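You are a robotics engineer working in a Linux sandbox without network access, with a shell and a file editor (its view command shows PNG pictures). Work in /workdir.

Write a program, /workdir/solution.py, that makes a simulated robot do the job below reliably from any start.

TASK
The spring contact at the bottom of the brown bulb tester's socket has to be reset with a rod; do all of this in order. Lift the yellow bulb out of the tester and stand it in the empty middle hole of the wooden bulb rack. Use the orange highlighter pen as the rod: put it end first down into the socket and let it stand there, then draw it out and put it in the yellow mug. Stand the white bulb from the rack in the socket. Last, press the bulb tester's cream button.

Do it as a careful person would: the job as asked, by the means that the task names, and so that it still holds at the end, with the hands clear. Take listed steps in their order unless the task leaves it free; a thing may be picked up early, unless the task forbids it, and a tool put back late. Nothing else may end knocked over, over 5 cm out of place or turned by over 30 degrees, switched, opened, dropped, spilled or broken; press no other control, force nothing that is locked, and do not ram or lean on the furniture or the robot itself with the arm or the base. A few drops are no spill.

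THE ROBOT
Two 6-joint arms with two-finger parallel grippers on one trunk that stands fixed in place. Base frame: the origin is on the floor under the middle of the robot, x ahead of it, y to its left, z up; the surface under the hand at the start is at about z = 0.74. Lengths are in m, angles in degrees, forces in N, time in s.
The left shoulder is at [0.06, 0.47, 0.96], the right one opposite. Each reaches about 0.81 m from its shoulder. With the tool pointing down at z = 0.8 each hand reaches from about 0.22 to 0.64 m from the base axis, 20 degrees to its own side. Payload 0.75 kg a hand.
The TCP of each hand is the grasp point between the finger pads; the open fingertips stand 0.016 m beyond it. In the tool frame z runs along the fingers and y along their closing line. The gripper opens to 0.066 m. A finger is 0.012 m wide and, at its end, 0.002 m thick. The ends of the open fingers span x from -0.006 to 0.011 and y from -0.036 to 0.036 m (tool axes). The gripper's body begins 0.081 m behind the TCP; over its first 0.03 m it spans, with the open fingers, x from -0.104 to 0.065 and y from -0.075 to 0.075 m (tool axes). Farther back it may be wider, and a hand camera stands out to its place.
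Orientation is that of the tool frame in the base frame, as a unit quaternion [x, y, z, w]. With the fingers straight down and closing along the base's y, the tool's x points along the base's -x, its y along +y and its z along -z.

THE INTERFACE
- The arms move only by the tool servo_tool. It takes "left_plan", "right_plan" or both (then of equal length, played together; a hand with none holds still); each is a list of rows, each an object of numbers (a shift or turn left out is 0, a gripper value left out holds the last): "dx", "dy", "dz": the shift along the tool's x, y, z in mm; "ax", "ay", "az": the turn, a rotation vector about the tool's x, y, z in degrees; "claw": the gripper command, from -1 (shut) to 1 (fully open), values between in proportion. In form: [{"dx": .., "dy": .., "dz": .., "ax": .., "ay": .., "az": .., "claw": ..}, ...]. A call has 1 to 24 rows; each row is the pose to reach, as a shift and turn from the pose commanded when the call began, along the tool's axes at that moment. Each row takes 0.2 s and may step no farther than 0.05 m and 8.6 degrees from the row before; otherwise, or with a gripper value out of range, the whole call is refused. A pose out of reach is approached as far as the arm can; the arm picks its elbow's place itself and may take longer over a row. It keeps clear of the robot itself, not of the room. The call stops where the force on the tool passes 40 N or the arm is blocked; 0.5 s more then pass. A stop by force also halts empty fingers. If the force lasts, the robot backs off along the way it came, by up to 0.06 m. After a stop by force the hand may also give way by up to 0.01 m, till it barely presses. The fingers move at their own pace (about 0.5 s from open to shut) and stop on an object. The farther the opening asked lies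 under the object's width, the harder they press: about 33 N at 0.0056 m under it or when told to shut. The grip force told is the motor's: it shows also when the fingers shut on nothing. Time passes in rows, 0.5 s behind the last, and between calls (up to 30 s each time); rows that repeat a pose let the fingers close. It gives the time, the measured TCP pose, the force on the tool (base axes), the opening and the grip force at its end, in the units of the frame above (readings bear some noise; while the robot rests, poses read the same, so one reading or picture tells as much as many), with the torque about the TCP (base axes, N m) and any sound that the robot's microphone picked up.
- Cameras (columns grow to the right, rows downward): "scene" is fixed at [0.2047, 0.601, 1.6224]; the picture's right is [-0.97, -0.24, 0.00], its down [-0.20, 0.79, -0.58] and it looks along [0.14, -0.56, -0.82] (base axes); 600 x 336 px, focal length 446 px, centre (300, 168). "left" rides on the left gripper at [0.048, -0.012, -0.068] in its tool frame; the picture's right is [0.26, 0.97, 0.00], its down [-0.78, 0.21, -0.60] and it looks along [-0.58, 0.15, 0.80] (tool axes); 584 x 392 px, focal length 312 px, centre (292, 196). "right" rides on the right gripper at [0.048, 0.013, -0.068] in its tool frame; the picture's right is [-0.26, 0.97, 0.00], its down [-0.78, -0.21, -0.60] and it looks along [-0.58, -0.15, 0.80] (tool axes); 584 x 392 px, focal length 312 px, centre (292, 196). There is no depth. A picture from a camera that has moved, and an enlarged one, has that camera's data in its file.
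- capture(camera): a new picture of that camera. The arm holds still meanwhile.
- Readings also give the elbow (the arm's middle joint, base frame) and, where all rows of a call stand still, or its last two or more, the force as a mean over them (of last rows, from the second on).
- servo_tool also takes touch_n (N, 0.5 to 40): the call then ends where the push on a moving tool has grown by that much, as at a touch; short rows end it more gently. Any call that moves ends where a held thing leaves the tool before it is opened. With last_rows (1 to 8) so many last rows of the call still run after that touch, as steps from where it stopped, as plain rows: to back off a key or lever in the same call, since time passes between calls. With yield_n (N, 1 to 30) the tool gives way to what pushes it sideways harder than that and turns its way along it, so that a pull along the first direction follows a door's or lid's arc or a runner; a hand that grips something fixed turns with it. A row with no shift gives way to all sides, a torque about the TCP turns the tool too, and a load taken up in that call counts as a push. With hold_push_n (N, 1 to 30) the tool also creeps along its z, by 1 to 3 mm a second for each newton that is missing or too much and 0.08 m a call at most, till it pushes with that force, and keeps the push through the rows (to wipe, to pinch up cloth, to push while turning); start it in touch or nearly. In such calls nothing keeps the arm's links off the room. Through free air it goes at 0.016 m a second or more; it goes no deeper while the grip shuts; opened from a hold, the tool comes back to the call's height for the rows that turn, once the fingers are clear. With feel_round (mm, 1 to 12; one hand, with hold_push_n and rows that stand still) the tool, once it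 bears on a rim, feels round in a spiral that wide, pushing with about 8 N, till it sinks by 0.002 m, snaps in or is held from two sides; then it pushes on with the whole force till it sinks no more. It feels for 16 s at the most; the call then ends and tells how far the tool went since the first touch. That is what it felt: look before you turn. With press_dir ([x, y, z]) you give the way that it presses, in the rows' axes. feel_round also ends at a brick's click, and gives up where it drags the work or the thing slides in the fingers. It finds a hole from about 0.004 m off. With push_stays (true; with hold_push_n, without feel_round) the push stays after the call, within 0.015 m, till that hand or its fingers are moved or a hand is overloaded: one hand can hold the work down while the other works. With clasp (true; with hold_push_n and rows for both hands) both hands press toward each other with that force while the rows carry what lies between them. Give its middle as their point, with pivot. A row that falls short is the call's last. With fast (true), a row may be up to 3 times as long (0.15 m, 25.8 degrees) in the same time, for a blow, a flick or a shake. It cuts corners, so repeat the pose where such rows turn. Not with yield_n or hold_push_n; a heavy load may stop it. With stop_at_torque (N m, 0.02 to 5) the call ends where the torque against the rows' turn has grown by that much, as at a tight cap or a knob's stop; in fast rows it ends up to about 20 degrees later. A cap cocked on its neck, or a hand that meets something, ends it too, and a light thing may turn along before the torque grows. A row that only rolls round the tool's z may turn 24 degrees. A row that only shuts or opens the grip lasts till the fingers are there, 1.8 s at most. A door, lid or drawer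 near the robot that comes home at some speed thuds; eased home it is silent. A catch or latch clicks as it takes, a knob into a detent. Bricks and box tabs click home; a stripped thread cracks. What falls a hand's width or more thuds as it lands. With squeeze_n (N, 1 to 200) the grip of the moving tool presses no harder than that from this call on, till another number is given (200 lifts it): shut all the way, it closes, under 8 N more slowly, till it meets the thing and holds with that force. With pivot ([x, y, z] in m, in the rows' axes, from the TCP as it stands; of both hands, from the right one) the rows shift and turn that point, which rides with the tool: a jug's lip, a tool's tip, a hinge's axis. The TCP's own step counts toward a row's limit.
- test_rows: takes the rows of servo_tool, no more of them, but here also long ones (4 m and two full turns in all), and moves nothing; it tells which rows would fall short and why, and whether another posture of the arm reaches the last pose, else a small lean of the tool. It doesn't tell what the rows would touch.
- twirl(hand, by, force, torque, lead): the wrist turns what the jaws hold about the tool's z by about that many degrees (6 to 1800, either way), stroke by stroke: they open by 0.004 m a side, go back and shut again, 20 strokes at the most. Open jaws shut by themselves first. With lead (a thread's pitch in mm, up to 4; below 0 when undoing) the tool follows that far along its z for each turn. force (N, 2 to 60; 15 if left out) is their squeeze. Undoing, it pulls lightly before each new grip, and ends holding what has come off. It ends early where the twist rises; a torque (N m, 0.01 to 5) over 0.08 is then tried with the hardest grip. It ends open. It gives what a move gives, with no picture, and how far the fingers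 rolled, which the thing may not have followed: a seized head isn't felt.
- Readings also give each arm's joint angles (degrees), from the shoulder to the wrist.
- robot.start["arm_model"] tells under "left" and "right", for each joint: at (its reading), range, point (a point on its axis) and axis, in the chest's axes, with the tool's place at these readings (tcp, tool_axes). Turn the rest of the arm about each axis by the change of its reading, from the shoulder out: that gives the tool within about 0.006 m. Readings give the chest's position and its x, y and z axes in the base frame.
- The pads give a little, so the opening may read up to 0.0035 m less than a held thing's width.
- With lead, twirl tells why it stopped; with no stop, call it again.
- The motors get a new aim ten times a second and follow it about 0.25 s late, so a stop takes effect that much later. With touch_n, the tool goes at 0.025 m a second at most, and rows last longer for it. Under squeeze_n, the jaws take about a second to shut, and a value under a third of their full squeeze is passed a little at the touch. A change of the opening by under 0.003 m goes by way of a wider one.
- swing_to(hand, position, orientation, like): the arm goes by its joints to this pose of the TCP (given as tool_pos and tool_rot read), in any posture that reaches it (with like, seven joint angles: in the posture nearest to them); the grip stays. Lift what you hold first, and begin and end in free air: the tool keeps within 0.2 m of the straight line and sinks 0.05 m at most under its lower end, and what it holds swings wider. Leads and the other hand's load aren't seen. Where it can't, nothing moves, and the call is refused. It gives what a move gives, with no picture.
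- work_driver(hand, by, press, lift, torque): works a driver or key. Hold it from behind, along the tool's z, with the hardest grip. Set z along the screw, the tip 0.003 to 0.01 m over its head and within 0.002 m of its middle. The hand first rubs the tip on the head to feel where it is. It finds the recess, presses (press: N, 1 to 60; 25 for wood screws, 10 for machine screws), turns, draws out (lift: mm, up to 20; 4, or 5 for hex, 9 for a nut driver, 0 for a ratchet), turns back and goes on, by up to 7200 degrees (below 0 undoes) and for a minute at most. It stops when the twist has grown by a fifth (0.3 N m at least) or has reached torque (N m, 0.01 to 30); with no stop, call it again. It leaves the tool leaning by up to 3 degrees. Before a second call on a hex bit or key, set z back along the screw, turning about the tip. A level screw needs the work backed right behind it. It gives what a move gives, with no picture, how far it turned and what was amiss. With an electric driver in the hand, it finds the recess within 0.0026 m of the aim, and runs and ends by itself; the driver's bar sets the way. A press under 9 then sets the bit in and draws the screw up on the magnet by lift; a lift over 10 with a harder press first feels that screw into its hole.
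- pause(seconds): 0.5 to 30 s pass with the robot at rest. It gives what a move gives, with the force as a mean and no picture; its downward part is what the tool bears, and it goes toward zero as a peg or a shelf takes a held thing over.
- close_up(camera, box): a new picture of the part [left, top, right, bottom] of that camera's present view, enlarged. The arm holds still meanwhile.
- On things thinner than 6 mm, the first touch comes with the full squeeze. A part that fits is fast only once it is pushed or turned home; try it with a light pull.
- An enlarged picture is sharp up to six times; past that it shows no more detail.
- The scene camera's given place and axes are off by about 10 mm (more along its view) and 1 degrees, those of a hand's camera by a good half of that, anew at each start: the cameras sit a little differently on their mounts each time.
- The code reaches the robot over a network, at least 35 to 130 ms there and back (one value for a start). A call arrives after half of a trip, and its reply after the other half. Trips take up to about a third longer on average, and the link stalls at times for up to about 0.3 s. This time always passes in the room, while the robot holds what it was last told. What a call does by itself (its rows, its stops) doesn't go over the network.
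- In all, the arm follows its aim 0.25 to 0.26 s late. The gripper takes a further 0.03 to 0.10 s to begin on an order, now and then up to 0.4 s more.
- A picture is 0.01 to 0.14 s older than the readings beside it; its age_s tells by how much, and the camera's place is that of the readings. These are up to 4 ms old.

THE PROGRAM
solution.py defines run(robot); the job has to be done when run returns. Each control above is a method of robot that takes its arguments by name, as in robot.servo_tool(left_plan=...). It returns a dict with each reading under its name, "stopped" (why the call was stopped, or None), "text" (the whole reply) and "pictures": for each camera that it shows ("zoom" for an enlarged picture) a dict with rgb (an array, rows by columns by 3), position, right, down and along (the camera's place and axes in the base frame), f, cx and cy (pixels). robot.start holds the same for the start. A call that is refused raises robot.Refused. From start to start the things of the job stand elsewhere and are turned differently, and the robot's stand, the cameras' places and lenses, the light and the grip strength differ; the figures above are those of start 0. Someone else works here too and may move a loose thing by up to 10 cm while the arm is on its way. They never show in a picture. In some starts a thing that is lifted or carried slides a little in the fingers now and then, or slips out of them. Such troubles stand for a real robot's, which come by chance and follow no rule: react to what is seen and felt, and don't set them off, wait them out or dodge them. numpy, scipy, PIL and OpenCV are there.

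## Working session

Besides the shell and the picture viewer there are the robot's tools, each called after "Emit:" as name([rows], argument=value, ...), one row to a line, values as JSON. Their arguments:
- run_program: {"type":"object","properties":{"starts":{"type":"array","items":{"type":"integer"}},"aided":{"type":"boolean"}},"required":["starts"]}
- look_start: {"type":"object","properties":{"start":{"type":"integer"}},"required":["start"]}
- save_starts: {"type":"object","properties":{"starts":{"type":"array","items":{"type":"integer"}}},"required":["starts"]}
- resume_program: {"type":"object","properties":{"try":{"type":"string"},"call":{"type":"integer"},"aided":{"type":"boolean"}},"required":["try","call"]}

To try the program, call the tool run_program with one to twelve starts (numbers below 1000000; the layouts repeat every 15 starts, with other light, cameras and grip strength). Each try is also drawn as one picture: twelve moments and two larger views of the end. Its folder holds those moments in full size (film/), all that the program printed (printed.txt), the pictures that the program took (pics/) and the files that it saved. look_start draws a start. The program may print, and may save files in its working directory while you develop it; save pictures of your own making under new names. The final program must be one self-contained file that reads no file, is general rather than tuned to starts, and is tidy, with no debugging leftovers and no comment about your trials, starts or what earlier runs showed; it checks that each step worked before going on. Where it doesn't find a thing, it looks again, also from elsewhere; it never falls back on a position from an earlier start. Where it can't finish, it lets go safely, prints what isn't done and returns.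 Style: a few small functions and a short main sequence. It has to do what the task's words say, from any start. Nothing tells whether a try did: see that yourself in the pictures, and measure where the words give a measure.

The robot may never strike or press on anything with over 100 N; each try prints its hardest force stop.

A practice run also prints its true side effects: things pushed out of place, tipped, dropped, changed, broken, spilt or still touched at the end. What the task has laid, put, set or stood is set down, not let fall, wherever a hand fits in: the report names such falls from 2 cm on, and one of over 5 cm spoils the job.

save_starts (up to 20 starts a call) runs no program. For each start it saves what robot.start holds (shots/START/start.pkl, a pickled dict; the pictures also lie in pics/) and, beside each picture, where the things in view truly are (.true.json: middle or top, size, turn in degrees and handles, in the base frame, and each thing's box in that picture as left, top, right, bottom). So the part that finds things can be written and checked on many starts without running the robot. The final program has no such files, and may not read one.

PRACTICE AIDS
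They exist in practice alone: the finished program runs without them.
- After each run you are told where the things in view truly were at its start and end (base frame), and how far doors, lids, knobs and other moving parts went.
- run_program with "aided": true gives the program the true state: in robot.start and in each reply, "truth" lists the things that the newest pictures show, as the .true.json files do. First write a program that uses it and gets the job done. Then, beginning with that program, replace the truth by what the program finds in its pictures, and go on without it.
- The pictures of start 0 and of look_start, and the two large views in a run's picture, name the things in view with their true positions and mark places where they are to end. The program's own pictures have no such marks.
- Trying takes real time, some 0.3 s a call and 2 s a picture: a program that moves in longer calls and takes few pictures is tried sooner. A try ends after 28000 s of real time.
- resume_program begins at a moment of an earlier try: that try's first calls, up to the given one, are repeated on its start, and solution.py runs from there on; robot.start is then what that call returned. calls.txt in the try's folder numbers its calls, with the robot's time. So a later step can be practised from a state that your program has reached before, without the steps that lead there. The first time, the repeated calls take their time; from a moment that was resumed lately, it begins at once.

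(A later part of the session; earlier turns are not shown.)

Emit:
run_program(starts=[4], aided=true)

```text
start 4: the program ran to its end; ended at 3 s after 8 calls; force stops 0; side effects: none; picture: runs/002_start4/film.png
truly, at the start (base frame, m): yellow light bulb middle [0.68, 0.15, 0.849], turned -90.0 degrees; bulb rack middle cup top [0.5, -0.05, 0.75], turned -90.0 degrees; highlighter middle [0.32, 0.016, 0.748], turned -4.0 degrees; bulb tester socket top [0.68, 0.15, 0.795], turned -90.0 degrees; mug middle [0.354, 0.229, 0.787], turned -158.0 degrees; white light bulb middle [0.5, 0.025, 0.804], turned -90.0 degrees; bulb tester test button middle [0.62, 0.11, 0.793], slid to -0.0 (shut 0.0, open 0.003); blue light bulb middle [0.5, -0.125, 0.804], turned -90.0 degrees; bulb rack middle [0.5, -0.05, 0.753], turned -90.0 degrees; tape rewinder lid middle [0.654, -0.09, 0.811], turned to -0.0 degrees (shut 0.0, open 100.0); teal nine volt battery middle [0.485, 0.145, 0.752], turned -90.0 degrees; AA battery middle [0.52, 0.145, 0.751], turned -90.0 degrees; tape rewinder middle [0.655, -0.09, 0.774], turned -90.0 degrees; AA battery middle [0.542, 0.145, 0.751], turned -90.0 degrees; D battery middle [0.485, 0.225, 0.759], turned -90.0 degrees; video tape middle [0.505, -0.395, 0.777], turned -93.0 degrees
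truly, at the end (base frame, m): yellow light bulb middle [0.68, 0.15, 0.849], turned -90.0 degrees; bulb rack middle cup top [0.5, -0.05, 0.75], turned -90.0 degrees; highlighter middle [0.32, 0.016, 0.748], turned -4.0 degrees; bulb tester socket top [0.68, 0.15, 0.795], turned -90.0 degrees; mug middle [0.354, 0.229, 0.787], turned -158.0 degrees; white light bulb middle [0.5, 0.025, 0.804], turned -90.0 degrees; bulb tester test button middle [0.62, 0.11, 0.793], slid to -0.0 (shut 0.0, open 0.003); blue light bulb middle [0.5, -0.125, 0.804], turned -90.0 degrees; bulb rack middle [0.5, -0.05, 0.753], turned -90.0 degrees; tape rewinder lid middle [0.654, -0.09, 0.811], turned to -0.0 degrees (shut 0.0, open 100.0); teal nine volt battery middle [0.485, 0.145, 0.752], turned -90.0 degrees; AA battery middle [0.52, 0.145, 0.751], turned -90.0 degrees; tape rewinder middle [0.655, -0.09, 0.774], turned -90.0 degrees; AA battery middle [0.542, 0.145, 0.751], turned -90.0 degrees; D battery middle [0.485, 0.225, 0.759], turned -90.0 degrees; rechargeable AA battery middle [0.475, 0.295, 0.751], turned -90.0 degrees
truly, parts that move: bulb tester test button slides from 0 (shut) to 3 (open) mm: -0 at the start, -0 to -0 on the way, -0 at the end; tape rewinder lid turns from 0 (shut) to 100 (open) degrees: -0 at the start, -0 to -0 on the way, -0 at the end
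bulb', 'centre': [0.5, 0.025, 0.804], 'size': [0.06, 0.06, 0.108], 'yaw': -90.0, 'tilt': 0, 'foot_top_z': [0.75, 0.858]}, {'name': 'bulb tester test button', 'centre': [0.62, 0.11, 0.793], 'handles': [[0.62, 0.11, 0.796]], 'moves': 'slides', 'axis': [0.0, 0.0, -1.0], 'now': -0.0, 'shut_open': [0.0, 0.003]}, {'name': 'blue light bulb', 'centre': [0.5, -0.125, 0.804], 'size': [0.06, 0.06, 0.108], 'yaw': -90.0, 'tilt': 0, 'foot_top_z': [0.75, 0.858]}, {'name': 'bulb rack', 'centre': [0.5, -0.05, 0.753], 'size': [0.22, 0.07, 0.026], 'yaw': -90.0, 'tilt': 0, 'foot_top_z': [0.74, 0.766]}, {'name': 'tape rewinder lid', 'centre': [0.654, -0.09, 0.811], 'handles': [[0.594, -0.09, 0.818]], 'moves': 'turns', 'axis': [0.0, 1.0, 0.0], 'pivot': [0.721, -0.09, 0.811], 'now': -0.0, 'shut_open': [0.0, 100.0]}, {'name': 'teal nine volt battery', 'centre': [0.485, 0.145, 0.752], 'size': [0.045, 0.026, 0.017], 'yaw': -90.0, 'tilt': 0, 'foot_top_z': [0.744, 0.761]}, {'name': 'AA battery', 'centre': [0.52, 0.145, 0.751], 'size': [0.05, 0.013, 0.013], 'yaw': -90.0, 'tilt': 0, 'foot_top_z': [0.744, 0.757]}, {'name': 'tape rewinder', 'centre': [0.655, -0.09, 0.774], 'size': [0.23, 0.14, 0.068], 'yaw': -90.0, 'tilt': 0, 'foot_top_z': [0.74, 0.808]}, {'name': 'AA battery', 'centre': [0.542, 0.145, 0.751], 'size': [0.05, 0.013, 0.013], 'yaw': -90.0, 'tilt': 0, 'foot_top_z': [0.744, 0.757]}, {'name': 'D battery', 'centre': [0.485, 0.225, 0.759], 'size': [0.061, 0.031, 0.031], 'yaw': -90.0, 'tilt': 0, 'foot_top_z': [0.744, 0.775]}, {'name': 'rechargeable AA battery', 'centre': [0.475, 0.295, 0.751], 'size': [0.05, 0.013, 0.013], 'yaw': -90.0, 'tilt': 0, 'foot_top_z': [0.744, 0.757]}], 'pictures': {}}
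taken ['left']
t: 2.6
left_tool_pos: [0.3024, 0.1837, 1.1183]
left_tool_rot: [0.001, 1.0, 0.006, -0.004]
left_wrist_force: [7.6, -9.6, 8.3]
left_mean force: [7.82, -9.8, 9.41]
left_wrist_torque: [0.36, 0.24, 0.03]
left_grip_width: 0.0659
left_grasp_force: 0.2
left_joint angles: [49.8, 4.9, 0.0, 72.8, -0.1, 103.2, 49.6]
left_elbow: [0.115, 0.4049, 1.2539]
right_tool_pos: [0.3447, -0.0796, 1.0192]
right_tool_rot: [0.0, 1.0, -0.005, -0.004]
right_wrist_force: [4.9, 7.1, 4.0]
right_mean force: [5.01, 7.39, 4.6]
right_wrist_torque: [-0.37, 0.18, 0.0]
right_grip_width: 0.0659
right_grasp_force: 0.1
right_joint angles: [53.9, 26.3, 0.0, 60.6, 0.1, 93.9, 53.8]
right_elbow: [0.17, -0.3199, 1.203]
chest position: [-0.0, 0.0, 0.9599]
chest axes: [[1.0, 0.0, 0.0], [0.0, 1.0, 0.0], [0.0, 0.0, 1.0]] []
```

```bash
cd /workdir; ls runs runs/002_start4 runs/002_start4/*/; cut -c1-700 runs/002_start4/printed.txt | head -60; cat runs/002_start4/calls.txt; python3 -c "
from PIL import Image
import glob
fs=sorted(glob.glob('runs/002_start4/pics/*zoom*.png'))
ims=[Image.open(f) for f in fs]
print([i.size for i in ims])
w,h=ims[0].size
W=Image.new('RGB',(2*w,2*h))
for i,im in enumerate(ims): W.paste(im,((i%2)*w,(i//2)*h))
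W.save('view/a.png')"
```

```text
runs:
002_start4

runs/002_start4:
calls.txt
film
film.png
pics
printed.txt
solution.py

runs/002_start4/film/:
00_0s.png
01_0s.png
02_0s.png
03_0s.png
04_0s.png
05_0s.png
06_3s.png
07_3s.png
08_3s.png
09_3s.png
10_3s.png
11_3s.png

runs/002_start4/pics/:
000_left.json
000_left.png
000_right.json
000_right.png
000_scene.json
000_scene.png
001_zoom.json
001_zoom.png
002_zoom.json
002_zoom.png
003_zoom.json
003_zoom.png
004_zoom.json
004_zoom.png
007_left.json
007_left.png
['Refused', 'start']
dict_keys(['yellow light bulb', 'bulb rack middle cup', 'highlighter', 'bulb tester socket', 'mug', 'white light bulb', 'bulb tester test button', 'blue light bulb', 'bulb rack', 'tape rewinder lid', 'teal nine volt battery', 'AA battery', 'tape rewinder', 'D battery', 'video tape'])
{'position': array([ 1.0049, -0.0388,  1.4542]), 'right': array([0.2067, 0.9784, 0.    ]), 'down': array([ 0.6658, -0.1407, -0.7328]), 'along': array([-0.717 ,  0.1515, -0.6805]), 'f': 1600.2, 'cx': 27.0, 'cy': -319.2, 'age_s': 0.103, 'rgb': (336, 600, 3)} ['stopped', 'text', '4.20 times; it has an f, cx and cy of its own', 'truth', 'pictures'] ['zoom']
{'position': array([ 1.0049, -0.0388,  1.4542]), 'right': array([0.2067, 0.9784, 0.    ]), 'down': array([ 0.6658, -0.1407, -0.7328]), 'along': array([-0.717 ,  0.1515, -0.6805]), 'f': 1600.2, 'cx': 384.0, 'cy': -92.4, 'age_s': 0.099, 'rgb': (336, 600, 3)} ['stopped', 'text', '4.20 times; it has an f, cx and cy of its own', 'truth', 'pictures'] ['zoom']
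{'position': array([ 1.0049, -0.0388,  1.4542]), 'right': array([0.2067, 0.9784, 0.    ]), 'down': array([ 0.6658, -0.1407, -0.7328]), 'along': array([-0.717 ,  0.1515, -0.6805]), 'f': 1600.2, 'cx': 526.8, 'cy': -151.2, 'age_s': 0.129, 'rgb': (336, 600, 3)} ['stopped', 'text', '4.20 times; it has an f, cx and cy of its own', 'truth', 'pictures'] ['zoom']
{'position': array([ 1.0049, -0.0388,  1.4542]), 'right': array([0.2067, 0.9784, 0.    ]), 'down': array([ 0.6658, -0.1407, -0.7328]), 'along': array([-0.717 ,  0.1515, -0.6805]), 'f': 1600.2, 'cx': 472.2, 'cy': 92.4, 'age_s': 0.105, 'rgb': (336, 600, 3)} ['stopped', 'text', '4.20 times; it has an f, cx and cy of its own', 'truth', 'pictures'] ['zoom']
t: 1.3
left_tool_pos: [0.3024, 0.1842, 1.1193]
left_tool_rot: [0.001, 1.0, 0.007, -0.004]
left_wrist_force: [9.4, -9.2, 9.6]
left_wrist_torque: [0.31, 0.33, 0.0]
left_grip_width: 0.0659
left_grasp_force: 0.0
left_joint angles: [49.8, 4.9, 0.0, 72.5, -0.1, 103.4, 49.6]
left_elbow: [0.115, 0.4049, 1.2539]
right_tool_pos: [0.3447, -0.0795, 1.0193]
right_tool_rot: [0.0, 1.0, -0.005, -0.004]
right_wrist_force: [5.7, 8.5, 5.4]
right_wrist_torque: [-0.4, 0.19, -0.04]
right_grip_width: 0.0659
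right_grasp_force: 0.0
right_joint angles: [53.9, 26.3, 0.0, 60.5, 0.1, 93.9, 53.8]
right_elbow: [0.17, -0.3199, 1.203]
left joints allow a turn about the tool's z of: [220.0, -120.0]
chest position: [-0.0, 0.0, 0.9599]
chest axes: [[1.0, 0.0, 0.0], [0.0, 1.0, 0.0], [0.0, 0.0, 1.0]] []
{'stopped': None, 'text': 'left hand would fall short: row 1 (row 1: joint 5 at its end (1 is at the shoulder); short by 0.448 m and 0.0 degrees; no clear posture reaches the last pose from here)', 'left hand would fall short': 'row 1 (row 1: joint 5 at its end (1 is at the shoulder); short by 0.448 m and 0.0 degrees; no clear posture reaches the last pose from here)', 'truth': [{'name': 'yellow light bulb', 'centre': [0.68, 0.15, 0.849], 'size': [0.06, 0.06, 0.108], 'yaw': -90.0, 'tilt': 0, 'foot_top_z': [0.795, 0.903]}, {'name': 'bulb rack middle cup', 'top': [0.5, -0.05, 0.75], 'size': [0.028, 0.028], 'yaw': -90.0}, {'name': 'highlighter', 'centre': [0.32, 0.016, 0.748], 'size': [0.122, 0
taken ['left']
t: 2.6
left_tool_pos: [0.3024, 0.1837, 1.1183]
left_tool_rot: [0.001, 1.0, 0.006, -0.004]
left_wrist_force: [7.6, -9.6, 8.3]
left_mean force: [7.82, -9.8, 9.41]
left_wrist_torque: [0.36, 0.24, 0.03]
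left_grip_width: 0.0659
left_grasp_force: 0.2
left_joint angles: [49.8, 4.9, 0.0, 72.8, -0.1, 103.2, 49.6]
left_elbow: [0.115, 0.4049, 1.2539]
right_tool_pos: [0.3447, -0.0796, 1.0192]
right_tool_rot: [0.0, 1.0, -0.005, -0.004]
right_wrist_force: [4.9, 7.1, 4.0]
right_mean force: [5.01, 7.39, 4.6]
right_wrist_torque: [-0.37, 0.18, 0.0]
right_grip_width: 0.0659
right_grasp_force: 0.1
right_joint angles: [53.9, 26.3, 0.0, 60.6, 0.1, 93.9, 53.8]
right_elbow: [0.17, -0.3199, 1.203]
chest position: [-0.0, 0.0, 0.9599]
chest axes: [[1.0, 0.0, 0.0], [0.0, 1.0, 0.0], [0.0, 0.0, 1.0]] []
1 0.1 s close_up
2 0.2 s close_up
3 0.3 s close_up
4 0.5 s close_up
5 1.3 s servo_tool
6 1.4 s test_rows
7 1.5 s capture
8 2.6 s pause
[(600, 336), (600, 336), (600, 336), (600, 336)]
```

View /workdir/view/a.png

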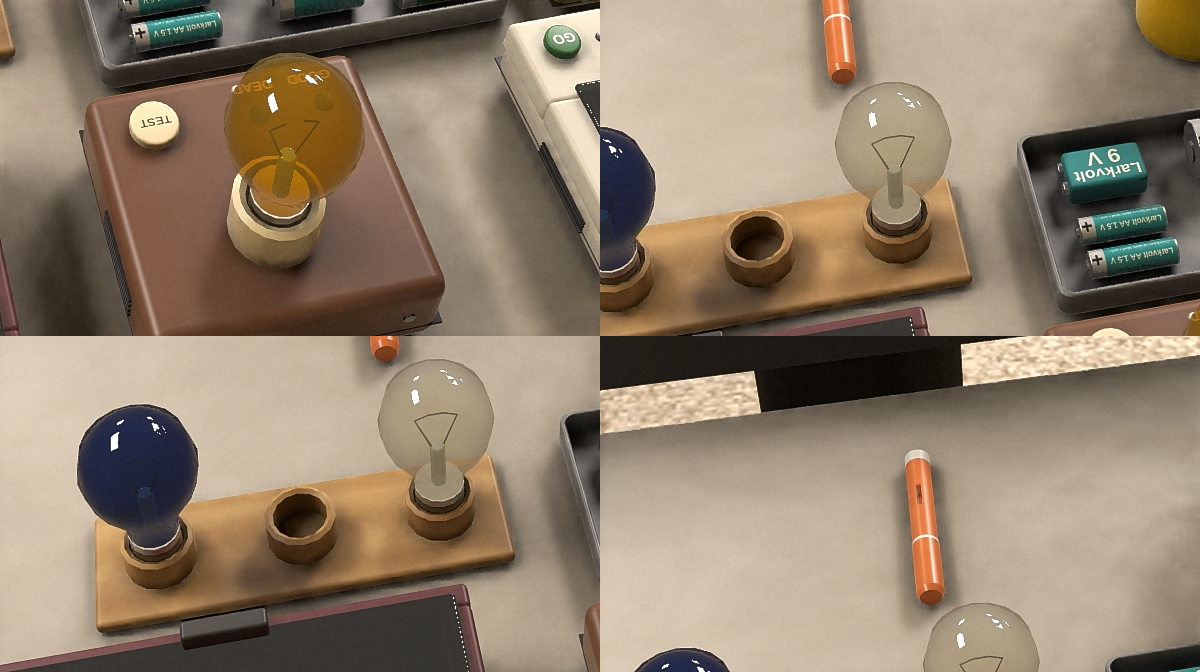

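```bash
cd /workdir; mkdir -p dev; cat > dev/kin.py <<'E'
import numpy as np
from scipy.spatial.transform import Rotation as Rot
from scipy.optimize import least_squares
UP = np.array([0., 0., 1.])
CHEST = np.array([0, 0, 0.96])
def unit(v): v = np.asarray(v, float); return v / np.linalg.norm(v)
def rv(v): return Rot.from_rotvec(v).as_matrix()
def fk(m, q):
    R, t = np.eye(3), np.zeros(3)
    for a, p, d in zip(m['axis'], m['point'], np.radians(np.array(q) - m['at'])):
        Q = rv(np.array(a) * d); p = np.array(p)
        t = t + R @ (p - Q @ p); R = R @ Q
    return R @ m['tcp'] + t + CHEST, R @ np.array(m['tool_axes']).T
IDX = [0, 1, 3, 4, 5, 6]
def ik(m, p, R, q0):
    rg = np.array(m['range'])[IDX]
    def full(x): q = np.zeros(7); q[IDX] = x; return q
    def res(x):
        a, A = fk(m, full(x))
        return np.r_[a - p, 0.2 * Rot.from_matrix(A @ R.T).as_rotvec()] * 1000
    s = least_squares(res, np.clip(np.array(q0)[IDX], rg[:, 0] + .1, rg[:, 1] - .1), bounds=(rg[:, 0], rg[:, 1]))
    return full(s.x), np.linalg.norm(s.fun)
def tool(az, tilt, roll=0):
    """fingers lean by tilt from straight down toward azimuth az"""
    return Rot.from_euler('ZYZ', [az, 180 - tilt, roll], degrees=True).as_matrix()
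CAM = {'left': np.array([0.048, -0.012, -0.068]), 'right': np.array([0.048, 0.013, -0.068])}
def watch(target, az, el, dist, tilt, hand='right', yaw=0):
    """camera looks toward azimuth az, downward by el"""
    a, e = np.radians([az, el])
    eye = np.array(target) - dist * np.array([np.cos(a) * np.cos(e), np.sin(a) * np.cos(e), -np.sin(e)])
    R = tool(az + yaw, tilt)
    return eye - R @ CAM[hand], R
E
cat > dev/t1.py <<'E'
import pickle,sys
sys.path.insert(0,'/workdir/dev')
from kin import *
np.set_printoptions(precision=3,suppress=True,linewidth=150)
d=pickle.load(open('/workdir/shots/0/start.pkl','rb')); M=d['arm_model']
d1=pickle.load(open('/workdir/shots/6/start.pkl','rb'))
print(fk(M['left'],d1['left_joint angles']),d1['left_tool_pos'],Rot.from_quat(d1['left_tool_rot']).as_matrix())
print(tool(0,0))
S=np.array([.68,.15,.83]);C=np.array([.5,-.05,.78])
for T,n in((S,'S'),(C,'C')):
  for az in (-20,0,20,45,70,95,120):
    for yaw in (0,):
      p,R=watch(T,az,25,0.33 if n=='S' else 0.28,40,yaw=(45-az)*0.4)
      q,e=ik(M['right'],p,R,[45,20,0,70,0,50,0]); print(n,az,p,q,round(e,1))
for P,n in(([.68,.15,.873],'S'),([.68,.15,.95],'S+'),([.5,-.05,.828],'C'),([.5,-.05,.95],'C+'),([.5,.025,.828],'W')):
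  for az in (-50,-30,-15,0):
    for tilt in (35,45):
      q,e=ik(M['left'],np.array(P),tool(az,tilt),[45,20,0,70,0,50,0]); print(n,az,tilt,q,round(e,1))
E
python3 dev/t1.py
```

```text
(array([0.408, 0.327, 1.055]), array([[-1.   ,  0.001, -0.01 ],
       [ 0.001,  1.   ,  0.006],
       [ 0.01 ,  0.006, -1.   ]])) [0.408, 0.327, 1.0555] [[-1.     0.002 -0.01 ]
 [ 0.002  1.     0.006]
 [ 0.01   0.006 -1.   ]]
[[-1.  0.  0.]
 [ 0.  1.  0.]
 [-0.  0. -1.]]
S -20 [0.48  0.248 0.948] [ 66.11   70.      0.     11.509 -34.657  55.49   61.086] 125.1
S 0 [0.461 0.163 0.948] [ 64.287  67.467   0.     11.222 -28.964  64.41   47.635] 47.2
S 20 [0.475 0.077 0.948] [ 57.792  50.859   0.     39.52  -21.434  55.031  34.639] 0.0
S 45 [ 0.535 -0.014  0.948] [43.602 38.969  0.    61.512  1.409 39.584 -2.199] 0.0
S 70 [ 0.629 -0.068  0.948] [ 29.958  57.019   0.     27.65   21.53   61.166 -34.723] 0.0
S 95 [ 0.739 -0.074  0.948] [ 23.725  68.778   0.     11.215  31.277  59.739 -52.807] 80.4
S 120 [ 0.843 -0.029  0.948] [ 23.765  70.      0.     14.098  36.675  48.036 -67.735] 185.5
C -20 [0.343 0.032 0.877] [ 72.375  40.025   0.     73.825 -44.583  56.956  88.503] 0.0
C 0 [ 0.327 -0.037  0.877] [ 69.772  24.297   0.    102.277 -53.096  39.117  90.113] 0.0
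C 20 [ 0.338 -0.108  0.877] [ 60.788  13.057   0.    120.996 -63.02   21.647  85.795] 0.0
C 45 [ 0.387 -0.182  0.877] [ 39.965   8.211   0.    128.454  42.869   4.756 -46.673] 0.0
C 70 [ 0.465 -0.225  0.877] [ 21.437  16.541   0.    115.367  59.583  27.661 -87.93 ] 0.0
C 95 [ 0.556 -0.228  0.877] [ 14.281  33.538   0.     85.792  47.437  49.511 -89.116] 0.0
C 120 [ 0.64  -0.189  0.877] [ 14.724  67.12    0.     21.284  38.861  81.848 -77.636] 0.0
S -50 35 [ 23.045  62.686   0.     28.867  17.871  57.81  -32.417] 0.0
S -50 45 [ 21.831  54.477   0.     49.325  31.765  39.308 -46.395] 0.0
S -30 35 [26.778 57.653  0.    38.776  2.459 48.683 -4.309] 0.0
S -30 45 [26.624 50.857  0.    56.39   5.095 27.939 -6.937] 0.0
S -15 35 [ 29.688  58.912   0.     36.31  -10.738  51.206  18.856] 0.0
S -15 45 [ 30.377  51.85    0.     54.458 -21.     31.506  29.091] 0.0
S 0 35 [ 32.336  66.2     0.     21.883 -20.142  62.844  36.88 ] 0.0
S 0 45 [ 33.753  56.285   0.     45.785 -34.587  43.741  51.745] 0.0
S+ -50 35 [ 23.073  64.36    0.     11.243  15.736  72.014 -27.333] 5.4
S+ -50 45 [ 21.83   50.888   0.     41.362  26.04   49.444 -38.422] 0.0
S+ -30 35 [26.778 58.836  0.    21.702  2.046 64.564 -3.565] 0.0
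S+ -30 45 [26.624 46.47   0.    49.692  3.793 38.993 -5.384] 0.0
S+ -15 35 [29.687 64.091  0.    11.244 -8.845 70.759 15.007] 0.3
S+ -15 45 [ 30.378  47.656   0.     47.472 -16.218  42.115  23.146] 0.0
S+ 0 35 [ 32.285  64.513   0.     11.245 -18.516  72.764  32.456] 8.6
S+ 0 45 [ 33.754  53.237   0.     36.875 -29.054  53.924  43.379] 0.0
C -50 35 [49.724 55.319  0.    52.164  0.262 37.561 -0.477] 0.0
C -50 45 [49.71  51.134  0.    65.106  0.638 18.803 -0.852] 0.0
C -30 35 [ 53.628  57.638   0.     47.564 -19.361  43.823  33.907] 0.0
C -30 45 [ 54.737  53.383   0.     60.589 -37.447  29.084  51.809] 0.0
C -15 35 [ 56.107  63.393   0.     36.103 -27.062  55.873  51.519] 0.0
C -15 45 [ 57.865  58.514   0.     50.277 -43.683  44.089  67.701] 0.0
C 0 35 [ 57.85   70.      0.     23.092 -31.164  67.941  64.378] 8.5
C 0 45 [ 60.11   69.899   0.     27.359 -42.969  63.977  73.097] 0.0
C+ -50 35 [49.724 49.49   0.    39.744  0.194 55.811 -0.379] 0.0
C+ -50 45 [49.71  41.892  0.    58.151  0.36  35.001 -0.543] 0.0
C+ -30 35 [ 53.629  53.043   0.     32.975 -15.046  62.178  26.832] 0.0
C+ -30 45 [ 54.74   44.643   0.     53.089 -25.675  43.022  37.38 ] 0.0
C+ -15 35 [ 56.089  64.233   0.     11.245 -22.662  77.072  40.578] 3.3
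C+ -15 45 [ 57.867  51.208   0.     40.755 -34.875  57.192  53.94 ] 0.0
C+ 0 35 [ 57.872  64.845   0.     11.245 -29.179  80.529  55.649] 18.9
C+ 0 45 [ 60.062  66.48    0.     11.245 -38.616  77.641  59.626] 5.8
W -50 35 [ 44.289  43.403   0.     75.594   7.374  26.367 -11.343] 0.0
W -50 45 [ 43.979  41.326   0.     84.762  25.117  10.046 -29.091] 0.0
W -30 35 [ 48.685  44.23    0.     73.981 -21.505  30.034  34.283] 0.0
W -30 45 [ 49.677  42.257   0.     82.895 -50.56   17.932  63.312] 0.0
W -15 35 [ 51.581  46.9     0.     68.754 -32.316  39.683  57.224] 0.0
W -15 45 [ 53.367  45.251   0.     76.896 -55.224  32.261  79.823] 0.0
W 0 35 [ 53.81   51.461   0.     59.784 -35.787  52.242  72.018] 0.0
W 0 45 [ 56.11   50.31    0.     66.749 -52.437  47.714  87.628] 0.0
```

```bash
cd /workdir; cat > dev/mot.py <<'E'
import pickle
from kin import *
class Arm:
    def __init__(s, robot, side):
        s.robot, s.side = robot, side
        s.r = robot.start
        s.aim = s.pose()
        s.model = robot.start.get('arm_model', {}).get(side)
    def get(s, k): return np.array(s.r[f'{s.side}_{k}'])
    def pose(s): return s.get('tool_pos'), Rot.from_quat(s.get('tool_rot')).as_matrix()
    def move(s, p, R=None, step=0.03, hold=0, claw=None, **kw):
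        p0, R0 = s.aim
        R = R0 if R is None else R
        w = Rot.from_matrix(R0.T @ R).as_rotvec()
        n = max(1, int(np.ceil(max(np.linalg.norm(p - p0) / step, np.degrees(np.linalg.norm(w)) / 7))))
        ts = list(np.arange(1, n + 1) / n) + [1] * hold
        for i in range(0, len(ts), 24):
            a, A = s.aim
            rows = []
            for t in ts[i:i + 24]:
                b, B = p0 + t * (p - p0), R0 @ rv(t * w)
                row = dict(zip(['dx', 'dy', 'dz', 'ax', 'ay', 'az'], map(float, np.r_[A.T @ (b - a) * 1000, Rot.from_matrix(A.T @ B).as_rotvec(degrees=True)])))
                if claw is not None: row['claw'] = claw
                rows.append(row)
            s.r = s.robot.servo_tool(**{s.side + '_plan': rows}, **kw)
            s.aim = b, B
            if s.r['stopped']:
                print('STOP', s.r['stopped']); s.aim = s.pose(); return False
        return True
    def grip(s, c, **kw):
        s.r = s.robot.servo_tool(**{s.side + '_plan': [{'claw': c}]}, **kw)
    def err(s):
        p, R = s.pose()
        return (p - s.aim[0]) * 1000, Rot.from_matrix(R @ s.aim[1].T).as_rotvec(degrees=True)
def proj(p, X):
    d = np.array(X) - p['position']
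    z = d @ p['along']
    return np.stack([p['cx'] + p['f'] * (d @ p['right']) / z, p['cy'] + p['f'] * (d @ p['down']) / z], -1)
def truth(r):
    return {t['name']: t for t in r['truth']}
np.set_printoptions(precision=4, suppress=True, linewidth=170)
E
cat > solution.py <<'E'
import sys; sys.path.insert(0,'/workdir/dev')
from mot import *
def run(robot):
    L, Rr = Arm(robot,'left'), Arm(robot,'right')
    T = truth(robot.start)
    S=np.array(T['bulb tester socket']['top'])+[0,0,.035]; C=np.array(T['bulb rack middle cup']['top'])+[0,0,.03]
    data=[]
    def shot(A,n):
        r=robot.capture(camera=A.side)
        print(n,*A.err(),A.get('wrist_force'),A.get('joint angles'))
        data.append(dict(side=A.side,name=n,pic=r['pictures'][A.side],q=A.get('joint angles'),pose=A.pose(),aim=A.aim))
    shot(L,'start');shot(Rr,'start')
    L.move(np.array([.35,.38,1.05]))
    for X,az,el,dist,tilt in [(S,20,30,.35,35),(S,45,30,.35,35),(S,70,30,.36,35),(S,85,30,.48,35),(S,45,30,.35,35),(C,0,35,.28,30),(C,45,35,.28,25),(C,95,35,.28,30),(C,0,35,.28,30),(C,20,55,.4,0),(C,60,55,.4,0)]:
        Rr.move(*watch(X,az,el,dist,tilt,yaw=(45-az)*0.2),hold=2)
        shot(Rr,f'R{az}')
    Rr.move(np.array([.35,-.38,1.05]),tool(0,0))
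    for P,az,tilt in [([.4,.15,1.0],0,0),([.45,.15,.98],-40,10),([.55,.2,.96],-30,25),([.62,.18,.94],-30,35),([.45,.05,.94],-45,25),([.4,.0,.94],-20,25),([.4,.15,.94],-60,10),([.55,.2,.96],-30,25),([.55,.2,1.0],-80,15),([.4,.15,1.0],0,0)]:
        L.move(np.array(P),tool(az,tilt),hold=2)
        shot(L,f'L{az}')
    L.move(np.array([.55,.2,1.05]),tool(-30,40,80),hold=2); shot(L,'roll80')
    for P,az,tilt,roll in [([.6,.15,1.05],-30,50,165),([.6,.05,1.05],-35,50,165),([.5,.0,1.05],-45,50,165),([.5,.0,.95],-45,45,165),([.66,.15,.97],-30,45,165)]:
        L.move(np.array(P),tool(az,tilt,roll),hold=2)
        shot(L,f'T{az}')
    pickle.dump(dict(data=data,T=T,model=robot.start['arm_model'],scene=robot.start['pictures']['scene']),open('data.pkl','wb'))
E
```

```text
(no output)
```

Emit:
run_program(starts=[0,4,6], aided=true)

```text
start 0: the program ran to its end; ended at 69 s after 58 calls; force stops 0; side effects: bulb rack was pushed out of place; cell tray was pushed out of place; good bulb was dragged, not carried; picture: runs/003_start0/film.png
truly, at the start (base frame, m): yellow light bulb middle [0.68, 0.15, 0.849], turned -90.0 degrees; bulb rack middle cup top [0.5, -0.05, 0.75], turned -90.0 degrees; highlighter middle [0.31, -0.07, 0.748], turned -174.0 degrees; bulb tester socket top [0.68, 0.15, 0.795], turned -90.0 degrees; mug middle [0.262, 0.264, 0.787], turned 36.0 degrees; white light bulb middle [0.5, 0.025, 0.804], turned -90.0 degrees; bulb tester test button middle [0.62, 0.11, 0.793], slid to -0.0 (shut 0.0, open 0.003); blue light bulb middle [0.5, -0.125, 0.804], turned -90.0 degrees; bulb rack middle [0.5, -0.05, 0.753], turned -90.0 degrees; D battery middle [0.485, 0.225, 0.759], turned -90.0 degrees; teal nine volt battery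 middle [0.485, 0.145, 0.752], turned -90.0 degrees; rechargeable AA battery middle [0.475, 0.295, 0.751], turned -90.0 degrees; rechargeable AA battery middle [0.498, 0.295, 0.751], turned -90.0 degrees; battery tray middle [0.51, 0.215, 0.75], turned -90.0 degrees; AA battery middle [0.52, 0.145, 0.751], turned -90.0 degrees; battery tester test button middle [0.487, 0.372, 0.771], slid to -0.0 (shut 0.0, open 0.003)
truly, at the end (base frame, m): yellow light bulb middle [0.68, 0.15, 0.849], turned -90.0 degrees; bulb rack middle cup top [0.413, 0.065, 0.75], turned -107.0 degrees; highlighter middle [0.31, -0.07, 0.748], turned -174.0 degrees; bulb tester socket top [0.68, 0.15, 0.795], turned -90.0 degrees; mug middle [0.262, 0.264, 0.787], turned 36.0 degrees; bulb tester test button middle [0.62, 0.11, 0.793], slid to -0.0 (shut 0.0, open 0.003); bulb tester middle [0.66, 0.15, 0.778], turned -90.0 degrees; bulb tester cord middle [0.797, 0.149, 0.759]; battery charger start button middle [0.613, 0.326, 0.789], slid to -0.0 (shut 0.0, open 0.003); AA battery middle [0.507, 0.199, 0.751], turned -106.0 degrees; battery charger lid middle [0.672, 0.36, 0.79], turned to -0.0 degrees (shut 0.0, open 100.0); C battery middle [0.522, 0.278, 0.756], turned -106.0 degrees; video tape middle [0.505, -0.395, 0.777], turned -93.0 degrees; AA battery middle [0.485, 0.205, 0.751], turned -106.0 degrees; tape rewinder lid middle [0.654, -0.09, 0.811], turned to -0.0 degrees (shut 0.0, open 100.0); battery charger middle [0.66, 0.36, 0.763], turned -90.0 degrees
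truly, parts that move: bulb tester test button slides from 0 (shut) to 3 (open) mm: -0 at the start, -0 to -0 on the way, -0 at the end; battery tester test button slides from 0 (shut) to 3 (open) mm: -0 at the start, -0 to -0 on the way, -0 at the end; battery tester plus contact slides from 0 (shut) to 1 (open) mm: -0 at the start, -0 to -0 on the way, -0 at the end; battery tester sliding contact slides from 0 (shut) to 20 (open) mm: 0 at the start, 0 to 0 on the way, 0 at the end; tape rewinder lid turns from 0 (shut) to 100 (open) degrees: -0 at the start, -0 to -0 on the way, -0 at the end; bulk tape eraser erase button slides from 0 (shut) to 3 (open) mm: -0 at the start, -0 to -0 on the way, -0 at the end; battery charger start button slides from 0 (shut) to 3 (open) mm: -0 at the start, -0 to -0 on the way, -0 at the end; battery charger lid turns from 0 (shut) to 100 (open) degrees: -0 at the start, -0 to -0 on the way, -0 at the end
0.  14.4  0.2 68.1  0.3]
R0 [ 21.3901  51.0183 -42.4117] [-0.918   0.5167  0.0309] [ 9.8 20.1 -5.2] [ 65.2  37.6   0.   76.8 -31.2  53.2  72.1]
R45 [ 18.2095  49.8942 -39.4581] [-0.2854  0.7791 -0.0797] [ 5.8  6.7 -6.2] [ 44.2  22.8   0.  102.2   1.2  30.8  -1.6]
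R95 [ 16.0729  51.0411 -26.0117] [ 0.7015  0.3096 -0.0258] [-22.6  -8.4  -0.8] [ 23.8  42.5   0.   64.8  30.8  60.9 -73.6]
R0 [ 17.8901  47.5183 -25.9117] [ 0.2382 -0.3403 -0.0353] [ -7.5 -18.    0. ] [ 65.4  34.7   0.   78.9 -31.7  52.8  72.9]
R20 [ 17.2974  50.1662 -38.4608] [-0.7459  0.1869 -0.0419] [ -5.9  -7.  -10. ] [54.1 29.   0.  59.6 -0.2 92.2 29.2]
R60 [ 19.9699  49.5168 -38.3608] [-0.2445  1.1705 -0.1813] [-2.1 -0.5 -4.6] [ 38.3  27.8   0.   61.6   0.4  91.8 -18.5]
L0 [3.1 1.7 1.9] [-0.1146  0.     -0.1146] [-14.   14.3  -7.6] [42.8 22.1  0.  70.6  0.1 87.3 42.7]
L-40 [-0.7 -1.4  4.4] [-0.203  -0.4147  0.3382] [ 2.9 -3.1  5.7] [39.6 22.6  0.  73.7 -0.1 73.2 -0.1]
L-30 [ 0.1 -2.9  6.9] [-0.3533 -0.1559 -0.231 ] [-0.2  0.2  5.9] [28.8 25.2  0.  76.1  0.9 53.5 -1.7]
L-30 [-1.9 -2.7 -1.8] [ 0.1858  0.7447 -0.0299] [-18.2   7.9  -0.5] [27.1 36.1  0.  66.2  2.6 43.5 -4.3]
L-45 [  1.6   3.5 -18.7] [1.5172 1.4133 0.2633] [ 6.8 -6.7 -4.1] [47.1 30.9  0.  74.8 -1.1 51.4  2.9]
L-20 [0.6 1.2 2.8] [ 0.3441 -0.2824  0.1452] [-10.5  19.6  -3.7] [ 59.5  33.9   0.   66.1 -18.3  61.5  45.7]
L-60 [  0.9  -4.6 -11.1] [0.7441 0.7024 0.0621] [ 11.6 -12.2  -1. ] [ 42.3  19.7   0.   89.1   3.3  62.9 -18.9]
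L-30 [-3.7 -1.  -2.8] [-0.1203  0.6182 -0.3552] [-16.9   8.1  -2.1] [28.8 25.2  0.  77.7  1.4 52.7 -2.2]
L-80 [-0.8 -1.2 -0.2] [-0.0212  0.0456  0.3084] [-25.9  11.6  -9.3] [ 24.6  37.5   0.   46.6  12.3  87.3 -54.8]
L0 [  3.4  -2.1 -12.4] [ 0.8021  0.8021 -0.1146] [ 15.7 -14.5   2.8] [43.2 23.9  0.  70.5  0.  86.8 43. ]
roll80 [ -1.5  -1.9 -12.3] [0.6912 1.3278 0.0501] [-2.3  0.2 -2.2] [ 28.8  15.4   0.   82.1   1.2  44.  -81.7]
T-30 [-0.7  1.3 -1.1] [-0.1154  0.461   0.0324] [-16.2   9.2  -2.9] [  30.7   23.8    0.    72.3   -0.8   34.2 -163.5]
T-35 [ 2.   3.8 -0.1] [-0.1168  0.1806  0.2135] [-22.2  18.3  -7.2] [  38.3   37.8    0.    48.7   -3.7   43.6 -159.9]
T-45 [  2.1   1.  -19.8] [1.6126 1.435  0.2539] [ 17.6 -18.7   3. ] [  47.3   29.1    0.    66.5   -3.4   36.6 -160.6]
T-45 [0.3 0.6 4.6] [-0.0616 -0.5345  0.2275] [ 3.9 -2.3  7. ] [  47.5   33.     0.    73.3   -4.4   28.3 -159.5]
T-30 [-2.8  0.  -0.6] [ 0.0209  0.1481 -0.1962] [-23.6  11.2  -4.3] [  27.7   40.2    0.    57.3    2.9   37.6 -169.1]

start 4: the program ran to its end; ended at 71 s after 58 calls; force stops 0; side effects: none; picture: runs/003_start4/film.png
truly, at the start (base frame, m): yellow light bulb middle [0.68, 0.15, 0.849], turned -90.0 degrees; bulb rack middle cup top [0.5, -0.05, 0.75], turned -90.0 degrees; highlighter middle [0.32, 0.016, 0.748], turned -4.0 degrees; bulb tester socket top [0.68, 0.15, 0.795], turned -90.0 degrees; mug middle [0.354, 0.229, 0.787], turned -158.0 degrees; white light bulb middle [0.5, 0.025, 0.804], turned -90.0 degrees; bulb tester test button middle [0.62, 0.11, 0.793], slid to -0.0 (shut 0.0, open 0.003); blue light bulb middle [0.5, -0.125, 0.804], turned -90.0 degrees; bulb rack middle [0.5, -0.05, 0.753], turned -90.0 degrees; tape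 rewinder lid middle [0.654, -0.09, 0.811], turned to -0.0 degrees (shut 0.0, open 100.0); teal nine volt battery middle [0.485, 0.145, 0.752], turned -90.0 degrees; AA battery middle [0.52, 0.145, 0.751], turned -90.0 degrees; tape rewinder middle [0.655, -0.09, 0.774], turned -90.0 degrees; AA battery middle [0.542, 0.145, 0.751], turned -90.0 degrees; D battery middle [0.485, 0.225, 0.759], turned -90.0 degrees; video tape middle [0.505, -0.395, 0.777], turned -93.0 degrees
truly, at the end (base frame, m): yellow light bulb middle [0.68, 0.15, 0.849], turned -90.0 degrees; bulb rack middle cup top [0.534, -0.039, 0.75], turned -82.0 degrees; highlighter middle [0.32, 0.016, 0.748], turned -4.0 degrees; bulb tester socket top [0.68, 0.15, 0.795], turned -90.0 degrees; mug middle [0.354, 0.229, 0.787], turned -158.0 degrees; white light bulb middle [0.523, 0.036, 0.804], turned -81.0 degrees; bulb tester test button middle [0.62, 0.11, 0.793], slid to -0.0 (shut 0.0, open 0.003); bulb tester middle [0.66, 0.15, 0.778], turned -90.0 degrees; AA battery middle [0.542, 0.145, 0.751], turned -90.0 degrees; bulb tester cord middle [0.797, 0.149, 0.759]; battery charger start button middle [0.613, 0.326, 0.789], slid to -0.0 (shut 0.0, open 0.003); C battery middle [0.535, 0.225, 0.756], turned -90.0 degrees; AA battery middle [0.52, 0.145, 0.751], turned -90.0 degrees; battery charger lid middle [0.672, 0.36, 0.79], turned to -0.0 degrees (shut 0.0, open 100.0); battery tray middle [0.51, 0.215, 0.75], turned -90.0 degrees; teal nine volt battery middle [0.485, 0.145, 0.752], turned -90.0 degrees
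truly, parts that move: bulb tester test button slides from 0 (shut) to 3 (open) mm: -0 at the start, -0 to -0 on the way, -0 at the end; tape rewinder lid turns from 0 (shut) to 100 (open) degrees: -0 at the start, -0 to -0 on the way, -0 at the end; battery tester test button slides from 0 (shut) to 3 (open) mm: -0 at the start, -0 to -0 on the way, -0 at the end; battery tester plus contact slides from 0 (shut) to 1 (open) mm: -0 at the start, -0 to -0 on the way, -0 at the end; battery tester sliding contact slides from 0 (shut) to 20 (open) mm: 0 at the start, 0 to 0 on the way, 0 at the end; smoke alarm battery door turns from 0 (shut) to 100 (open) degrees: -0 at the start, -0 to -0 on the way, -0 at the end; battery charger start button slides from 0 (shut) to 3 (open) mm: -0 at the start, -0 to -0 on the way, -0 at the end; battery charger lid turns from 0 (shut) to 100 (open) degrees: -0 at the start, -0 to -0 on the way, -0 at the end
-3.4 66.7  7.3]
R0 [  1.5901  75.0183 -47.4117] [-0.8877  0.9416 -3.7571] [ 9.5 21.9 -4.5] [ 68.5  42.    0.   69.4 -30.6  59.1  76.8]
R45 [-10.5905  69.9942 -42.7581] [-0.9493  1.3378 -3.8252] [12.1 14.4 -3.9] [ 49.7  22.7   0.  102.7  -5.9  31.5  12.9]
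R95 [-14.9271  66.1411 -26.6117] [ 0.6797  0.153  -3.516 ] [-21.1  -7.4   3.1] [ 27.2  36.9   0.   75.2  31.2  53.3 -70.1]
R0 [ -0.9099  73.0183 -28.9117] [-0.0571  0.6441 -3.6594] [ -7.4 -21.8  -0.4] [ 68.6  39.5   0.   70.4 -30.4  59.8  76.5]
R20 [ -4.9026  71.8662 -48.5608] [-1.6894  1.2684 -3.6829] [ -2.9  -4.9 -10. ] [57.5 31.5  0.  57.2  0.2 93.4 36.1]
R60 [-10.2301  70.8168 -44.7608] [-0.7743  1.6662 -4.0233] [17.9 18.1  4.9] [ 42.5  26.2   0.   65.5   0.6  90.2 -10.5]
L0 [-1.9  1.3  1.3] [-0.1146  0.1146 -0.    ] [-6.1  7.8 -0.9] [43.3 21.4  0.  71.7  0.2 86.9 43.2]
L-40 [ 0.4 -2.4  6.8] [-0.4412 -0.4602  0.0694] [ 2.6 -3.7  7.9] [39.5 22.7  0.  73.2  0.2 73.4 -0.5]
L-30 [-1.4 -0.8  7.3] [-0.4373 -0.1334 -0.363 ] [ 0.8 -2.1  6.9] [28.7 24.6  0.  77.   1.2 53.1 -2.1]
L-30 [-3.3 -1.2 -0.4] [-0.0733  0.7786 -0.3692] [-18.4   9.8  -0.5] [26.9 35.5  0.  67.   3.4 43.3 -5.1]
L-45 [  0.6   3.1 -18.2] [ 1.533   1.258  -0.0801] [ 6.1 -7.  -5.5] [47.2 30.7  0.  75.2 -1.3 51.1  2.7]
L-20 [0.9 2.3 0. ] [-0.0773 -0.0945  0.0431] [-10.8  19.5  -3.3] [ 59.2  33.7   0.   67.  -18.   60.6  45.6]
L-60 [  2.1  -2.8 -11.1] [0.6787 0.6088 0.1659] [ 14.4 -13.7  -1.7] [ 42.1  19.5   0.   89.2   3.3  62.7 -19.1]
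L-30 [-3.6  1.6  0.9] [ 0.0959  0.5604 -0.3073] [-12.3   7.1  -1.1] [28.6 24.8  0.  77.7  1.1 53.1 -2.2]
L-80 [-1.   0.3  1.1] [-0.1636 -0.1707  0.0075] [-26.9  11.7  -8.7] [ 24.4  37.1   0.   47.1  12.5  87.1 -55.3]
L0 [  3.   -1.2 -12.2] [ 0.5729  0.9167 -0.2292] [ 16.4 -14.6   2. ] [43.  23.6  0.  70.9  0.2 86.6 42.8]
roll80 [ -0.8  -0.3 -15.3] [ 0.5679  1.7591 -0.1372] [ 7.6 -5.9 -1.1] [ 28.5  15.7   0.   82.2   1.7  44.  -82.4]
T-30 [-2.2  2.   0.9] [-0.1027  0.3744 -0.335 ] [-14.5   6.8  -0.4] [  30.6   23.5    0.    72.6   -0.2   34.1 -164.4]
T-35 [-1.3  1.   1.7] [-0.1313  0.1576 -0.035 ] [-22.3  18.7  -8. ] [  38.7   37.7    0.    48.7   -3.9   43.8 -159.7]
T-45 [  3.3  -2.6 -21.9] [1.4571 1.26   0.2602] [ 19.  -20.4   3.2] [  47.5   29.8    0.    65.7   -3.6   36.4 -160.3]
T-45 [ 0.5 -0.2  7.4] [-0.6208 -0.4516 -0.2322] [ 2.6 -2.8  6.3] [  47.3   32.9    0.    73.    -3.    28.4 -160.8]
T-30 [-3.3 -0.5  1.2] [-0.2939  0.1895 -0.3176] [-25.5  11.6  -4.2] [  27.6   40.1    0.    57.4    3.4   37.6 -169.4]

start 6: the program ran to its end; ended at 66 s after 58 calls; force stops 0; side effects: none; picture: runs/003_start6/film.png
truly, at the start (base frame, m): yellow light bulb middle [0.68, 0.2, 0.849], turned -90.0 degrees; bulb rack middle cup top [0.5, 0.0, 0.75], turned -90.0 degrees; highlighter middle [0.324, 0.099, 0.748], turned -31.0 degrees; bulb tester socket top [0.68, 0.2, 0.795], turned -90.0 degrees; mug middle [0.268, 0.239, 0.787], turned -129.0 degrees; white light bulb middle [0.5, 0.075, 0.804], turned -90.0 degrees; bulb tester test button middle [0.62, 0.16, 0.793], slid to -0.0 (shut 0.0, open 0.003); blue light bulb middle [0.5, -0.075, 0.804], turned -90.0 degrees; D battery middle [0.485, 0.275, 0.759], turned -90.0 degrees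; battery tester test button middle [0.487, 0.422, 0.771], slid to -0.0 (shut 0.0, open 0.003); bulb rack middle [0.5, 0.0, 0.753], turned -90.0 degrees; rechargeable AA battery middle [0.475, 0.345, 0.751], turned -90.0 degrees; rechargeable AA battery middle [0.498, 0.345, 0.751], turned -90.0 degrees; battery tester plus contact middle [0.543, 0.417, 0.78], slid to -0.0 (shut 0.0, open 0.001); rechargeable AA battery middle [0.521, 0.345, 0.751], turned -90.0 degrees; C battery middle [0.535, 0.275, 0.756], turned -90.0 degrees
truly, at the end (base frame, m): yellow light bulb middle [0.68, 0.2, 0.849], turned -90.0 degrees; bulb rack middle cup top [0.5, 0.0, 0.75], turned -90.0 degrees; highlighter middle [0.324, 0.099, 0.748], turned -31.0 degrees; bulb tester socket top [0.68, 0.2, 0.795], turned -90.0 degrees; mug middle [0.268, 0.239, 0.787], turned -129.0 degrees; white light bulb middle [0.5, 0.075, 0.804], turned -90.0 degrees; bulb tester test button middle [0.62, 0.16, 0.793], slid to -0.0 (shut 0.0, open 0.003); bulb tester middle [0.66, 0.2, 0.778], turned -90.0 degrees; tape rewinder lid middle [0.654, -0.04, 0.811], turned to -0.0 degrees (shut 0.0, open 100.0); AA battery middle [0.542, 0.195, 0.751], turned -90.0 degrees; bulb tester cord middle [0.797, 0.199, 0.759]; AA battery middle [0.52, 0.195, 0.751], turned -90.0 degrees; tape rewinder middle [0.655, -0.04, 0.774], turned -90.0 degrees; C battery middle [0.535, 0.275, 0.756], turned -90.0 degrees; teal nine volt battery middle [0.485, 0.195, 0.752], turned -90.0 degrees; battery tray middle [0.51, 0.265, 0.75], turned -90.0 degrees
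truly, parts that move: bulb tester test button slides from 0 (shut) to 3 (open) mm: -0 at the start, -0 to -0 on the way, -0 at the end; battery tester test button slides from 0 (shut) to 3 (open) mm: -0 at the start, -0 to -0 on the way, -0 at the end; battery tester plus contact slides from 0 (shut) to 1 (open) mm: -0 at the start, -0 to -0 on the way, -0 at the end; tape rewinder lid turns from 0 (shut) to 100 (open) degrees: -0 at the start, -0 to -0 on the way, -0 at the end; battery tester sliding contact slides from 0 (shut) to 20 (open) mm: 0 at the start, 0 to 0 on the way, 0 at the end; battery charger start button slides from 0 (shut) to 3 (open) mm: -0 at the start, -0 to -0 on the way, -0 at the end
7.4]
R0 [-123.1099  -69.0817   90.9883] [ -6.4435  22.9117 -16.2077] [-1.1 -4.5 -7.3] [71.4 17.7  0.  78.7 -8.1 87.9 77.9]
R45 [-163.0905  -76.7058   94.4419] [ -5.9747  23.3581 -16.2149] [ 7.6 11.3  3.8] [ 53.1  -9.2   0.  113.6   7.3  69.3  24.3]
R95 [-186.5271 -116.2589   52.6883] [ -4.6867  22.5355 -15.8095] [-12.5  -2.   -2.4] [ 18.6   2.5   0.  111.7  30.4  70.2 -56.5]
R0 [-123.6099  -70.3817  102.4883] [ -4.8432  22.5923 -15.7892] [ -3.9 -15.7  -5.9] [71.4 16.   0.  79.  -8.2 87.6 77.8]
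R20 [-87.4026 -59.2338 106.4392] [ -4.8496  22.4103 -16.2345] [-12.9 -15.4 -13. ] [ 52.7  19.1   0.   50.1  20.8 124.5  54. ]
R60 [-117.8301  -75.5832   79.1392] [ -5.7781  23.7506 -16.1741] [15.3 11.7  9. ] [ 36.    9.5   0.   70.   14.1 121.    0.4]
L0 [0.2 2.2 1.1] [ 0.2292 -0.2292 -0.1146] [-15.5  15.6  -7.4] [43.2 21.6  0.  71.4 -0.3 87.  43.1]
L-40 [ 0.  -0.7  6.8] [-0.1195 -0.5773  0.0975] [-0.8 -0.4  5. ] [39.5 22.6  0.  73.3 -0.3 73.7 -0.3]
L-30 [ 0.3 -0.5  6.4] [-0.2141 -0.3092  0.0395] [-1.9  0.   5. ] [28.7 24.9  0.  76.6  0.7 53.2 -1.6]
L-30 [-2.7  0.   1.3] [0.1644 0.3754 0.1075] [-21.2  10.7  -1.5] [27.  35.3  0.  67.1  2.5 43.1 -4.3]
L-45 [  1.    3.1 -22. ] [2.0843 1.4197 0.0258] [ 2.6 -0.3 -7. ] [47.3 31.3  0.  74.8 -1.8 51.5  3.2]
L-20 [0.8 2.8 0. ] [ 0.2388 -0.3773  0.0148] [-11.3  20.8  -3.7] [ 59.3  33.7   0.   67.1 -18.4  60.7  45.7]
L-60 [  0.7  -0.8 -12. ] [ 1.2619  0.6667 -0.0122] [ 14.4 -15.1  -0.7] [ 42.2  19.4   0.   89.6   2.9  62.8 -19. ]
L-30 [-3.4  1.1  1.3] [ 0.1586  0.1702 -0.5092] [-17.5   9.7  -3.1] [28.7 24.7  0.  77.8  0.8 52.7 -2.2]
L-80 [-1.4  0.4  1.8] [ 0.1053 -0.3571  0.2748] [-28.3  11.6  -8.8] [ 24.6  36.8   0.   47.5  12.   86.8 -54.9]
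L0 [  3.   -0.8 -12.7] [ 1.0313  0.4584 -0.1146] [ 16.7 -13.8   1.9] [43.2 23.6  0.  71.1 -0.4 86.5 43.1]
roll80 [  0.3  -1.6 -13.8] [1.0629 1.6268 0.1428] [ 3.3 -3.8 -2.5] [ 28.8  15.9   0.   81.5   0.6  44.5 -81.5]
T-30 [-2.5  2.   0.6] [0.2247 0.2988 0.0822] [-17.8  10.6  -3.9] [  30.9   23.4    0.    72.6   -1.6   34.3 -163.2]
T-35 [0.3 1.8 1.3] [0.4408 0.0115 0.369 ] [-23.6  21.5  -8.2] [  38.7   38.1    0.    47.8   -4.8   44.5 -159.3]
T-45 [  4.2  -1.6 -22. ] [1.9012 1.129  0.3278] [ 18.5 -21.2   3.8] [  47.5   29.9    0.    65.5   -4.    36.8 -160.4]
T-45 [ 1.1 -1.4  7.7] [-0.0719 -0.6109 -0.1447] [ 2.9 -4.3  5.9] [  47.5   33.3    0.    72.2   -4.    29.1 -160.1]
T-30 [-1.2 -0.6  1.5] [ 0.393   0.1303 -0.1656] [-26.8  12.5  -5.2] [  27.7   40.7    0.    56.     2.3   38.6 -168.7]
```

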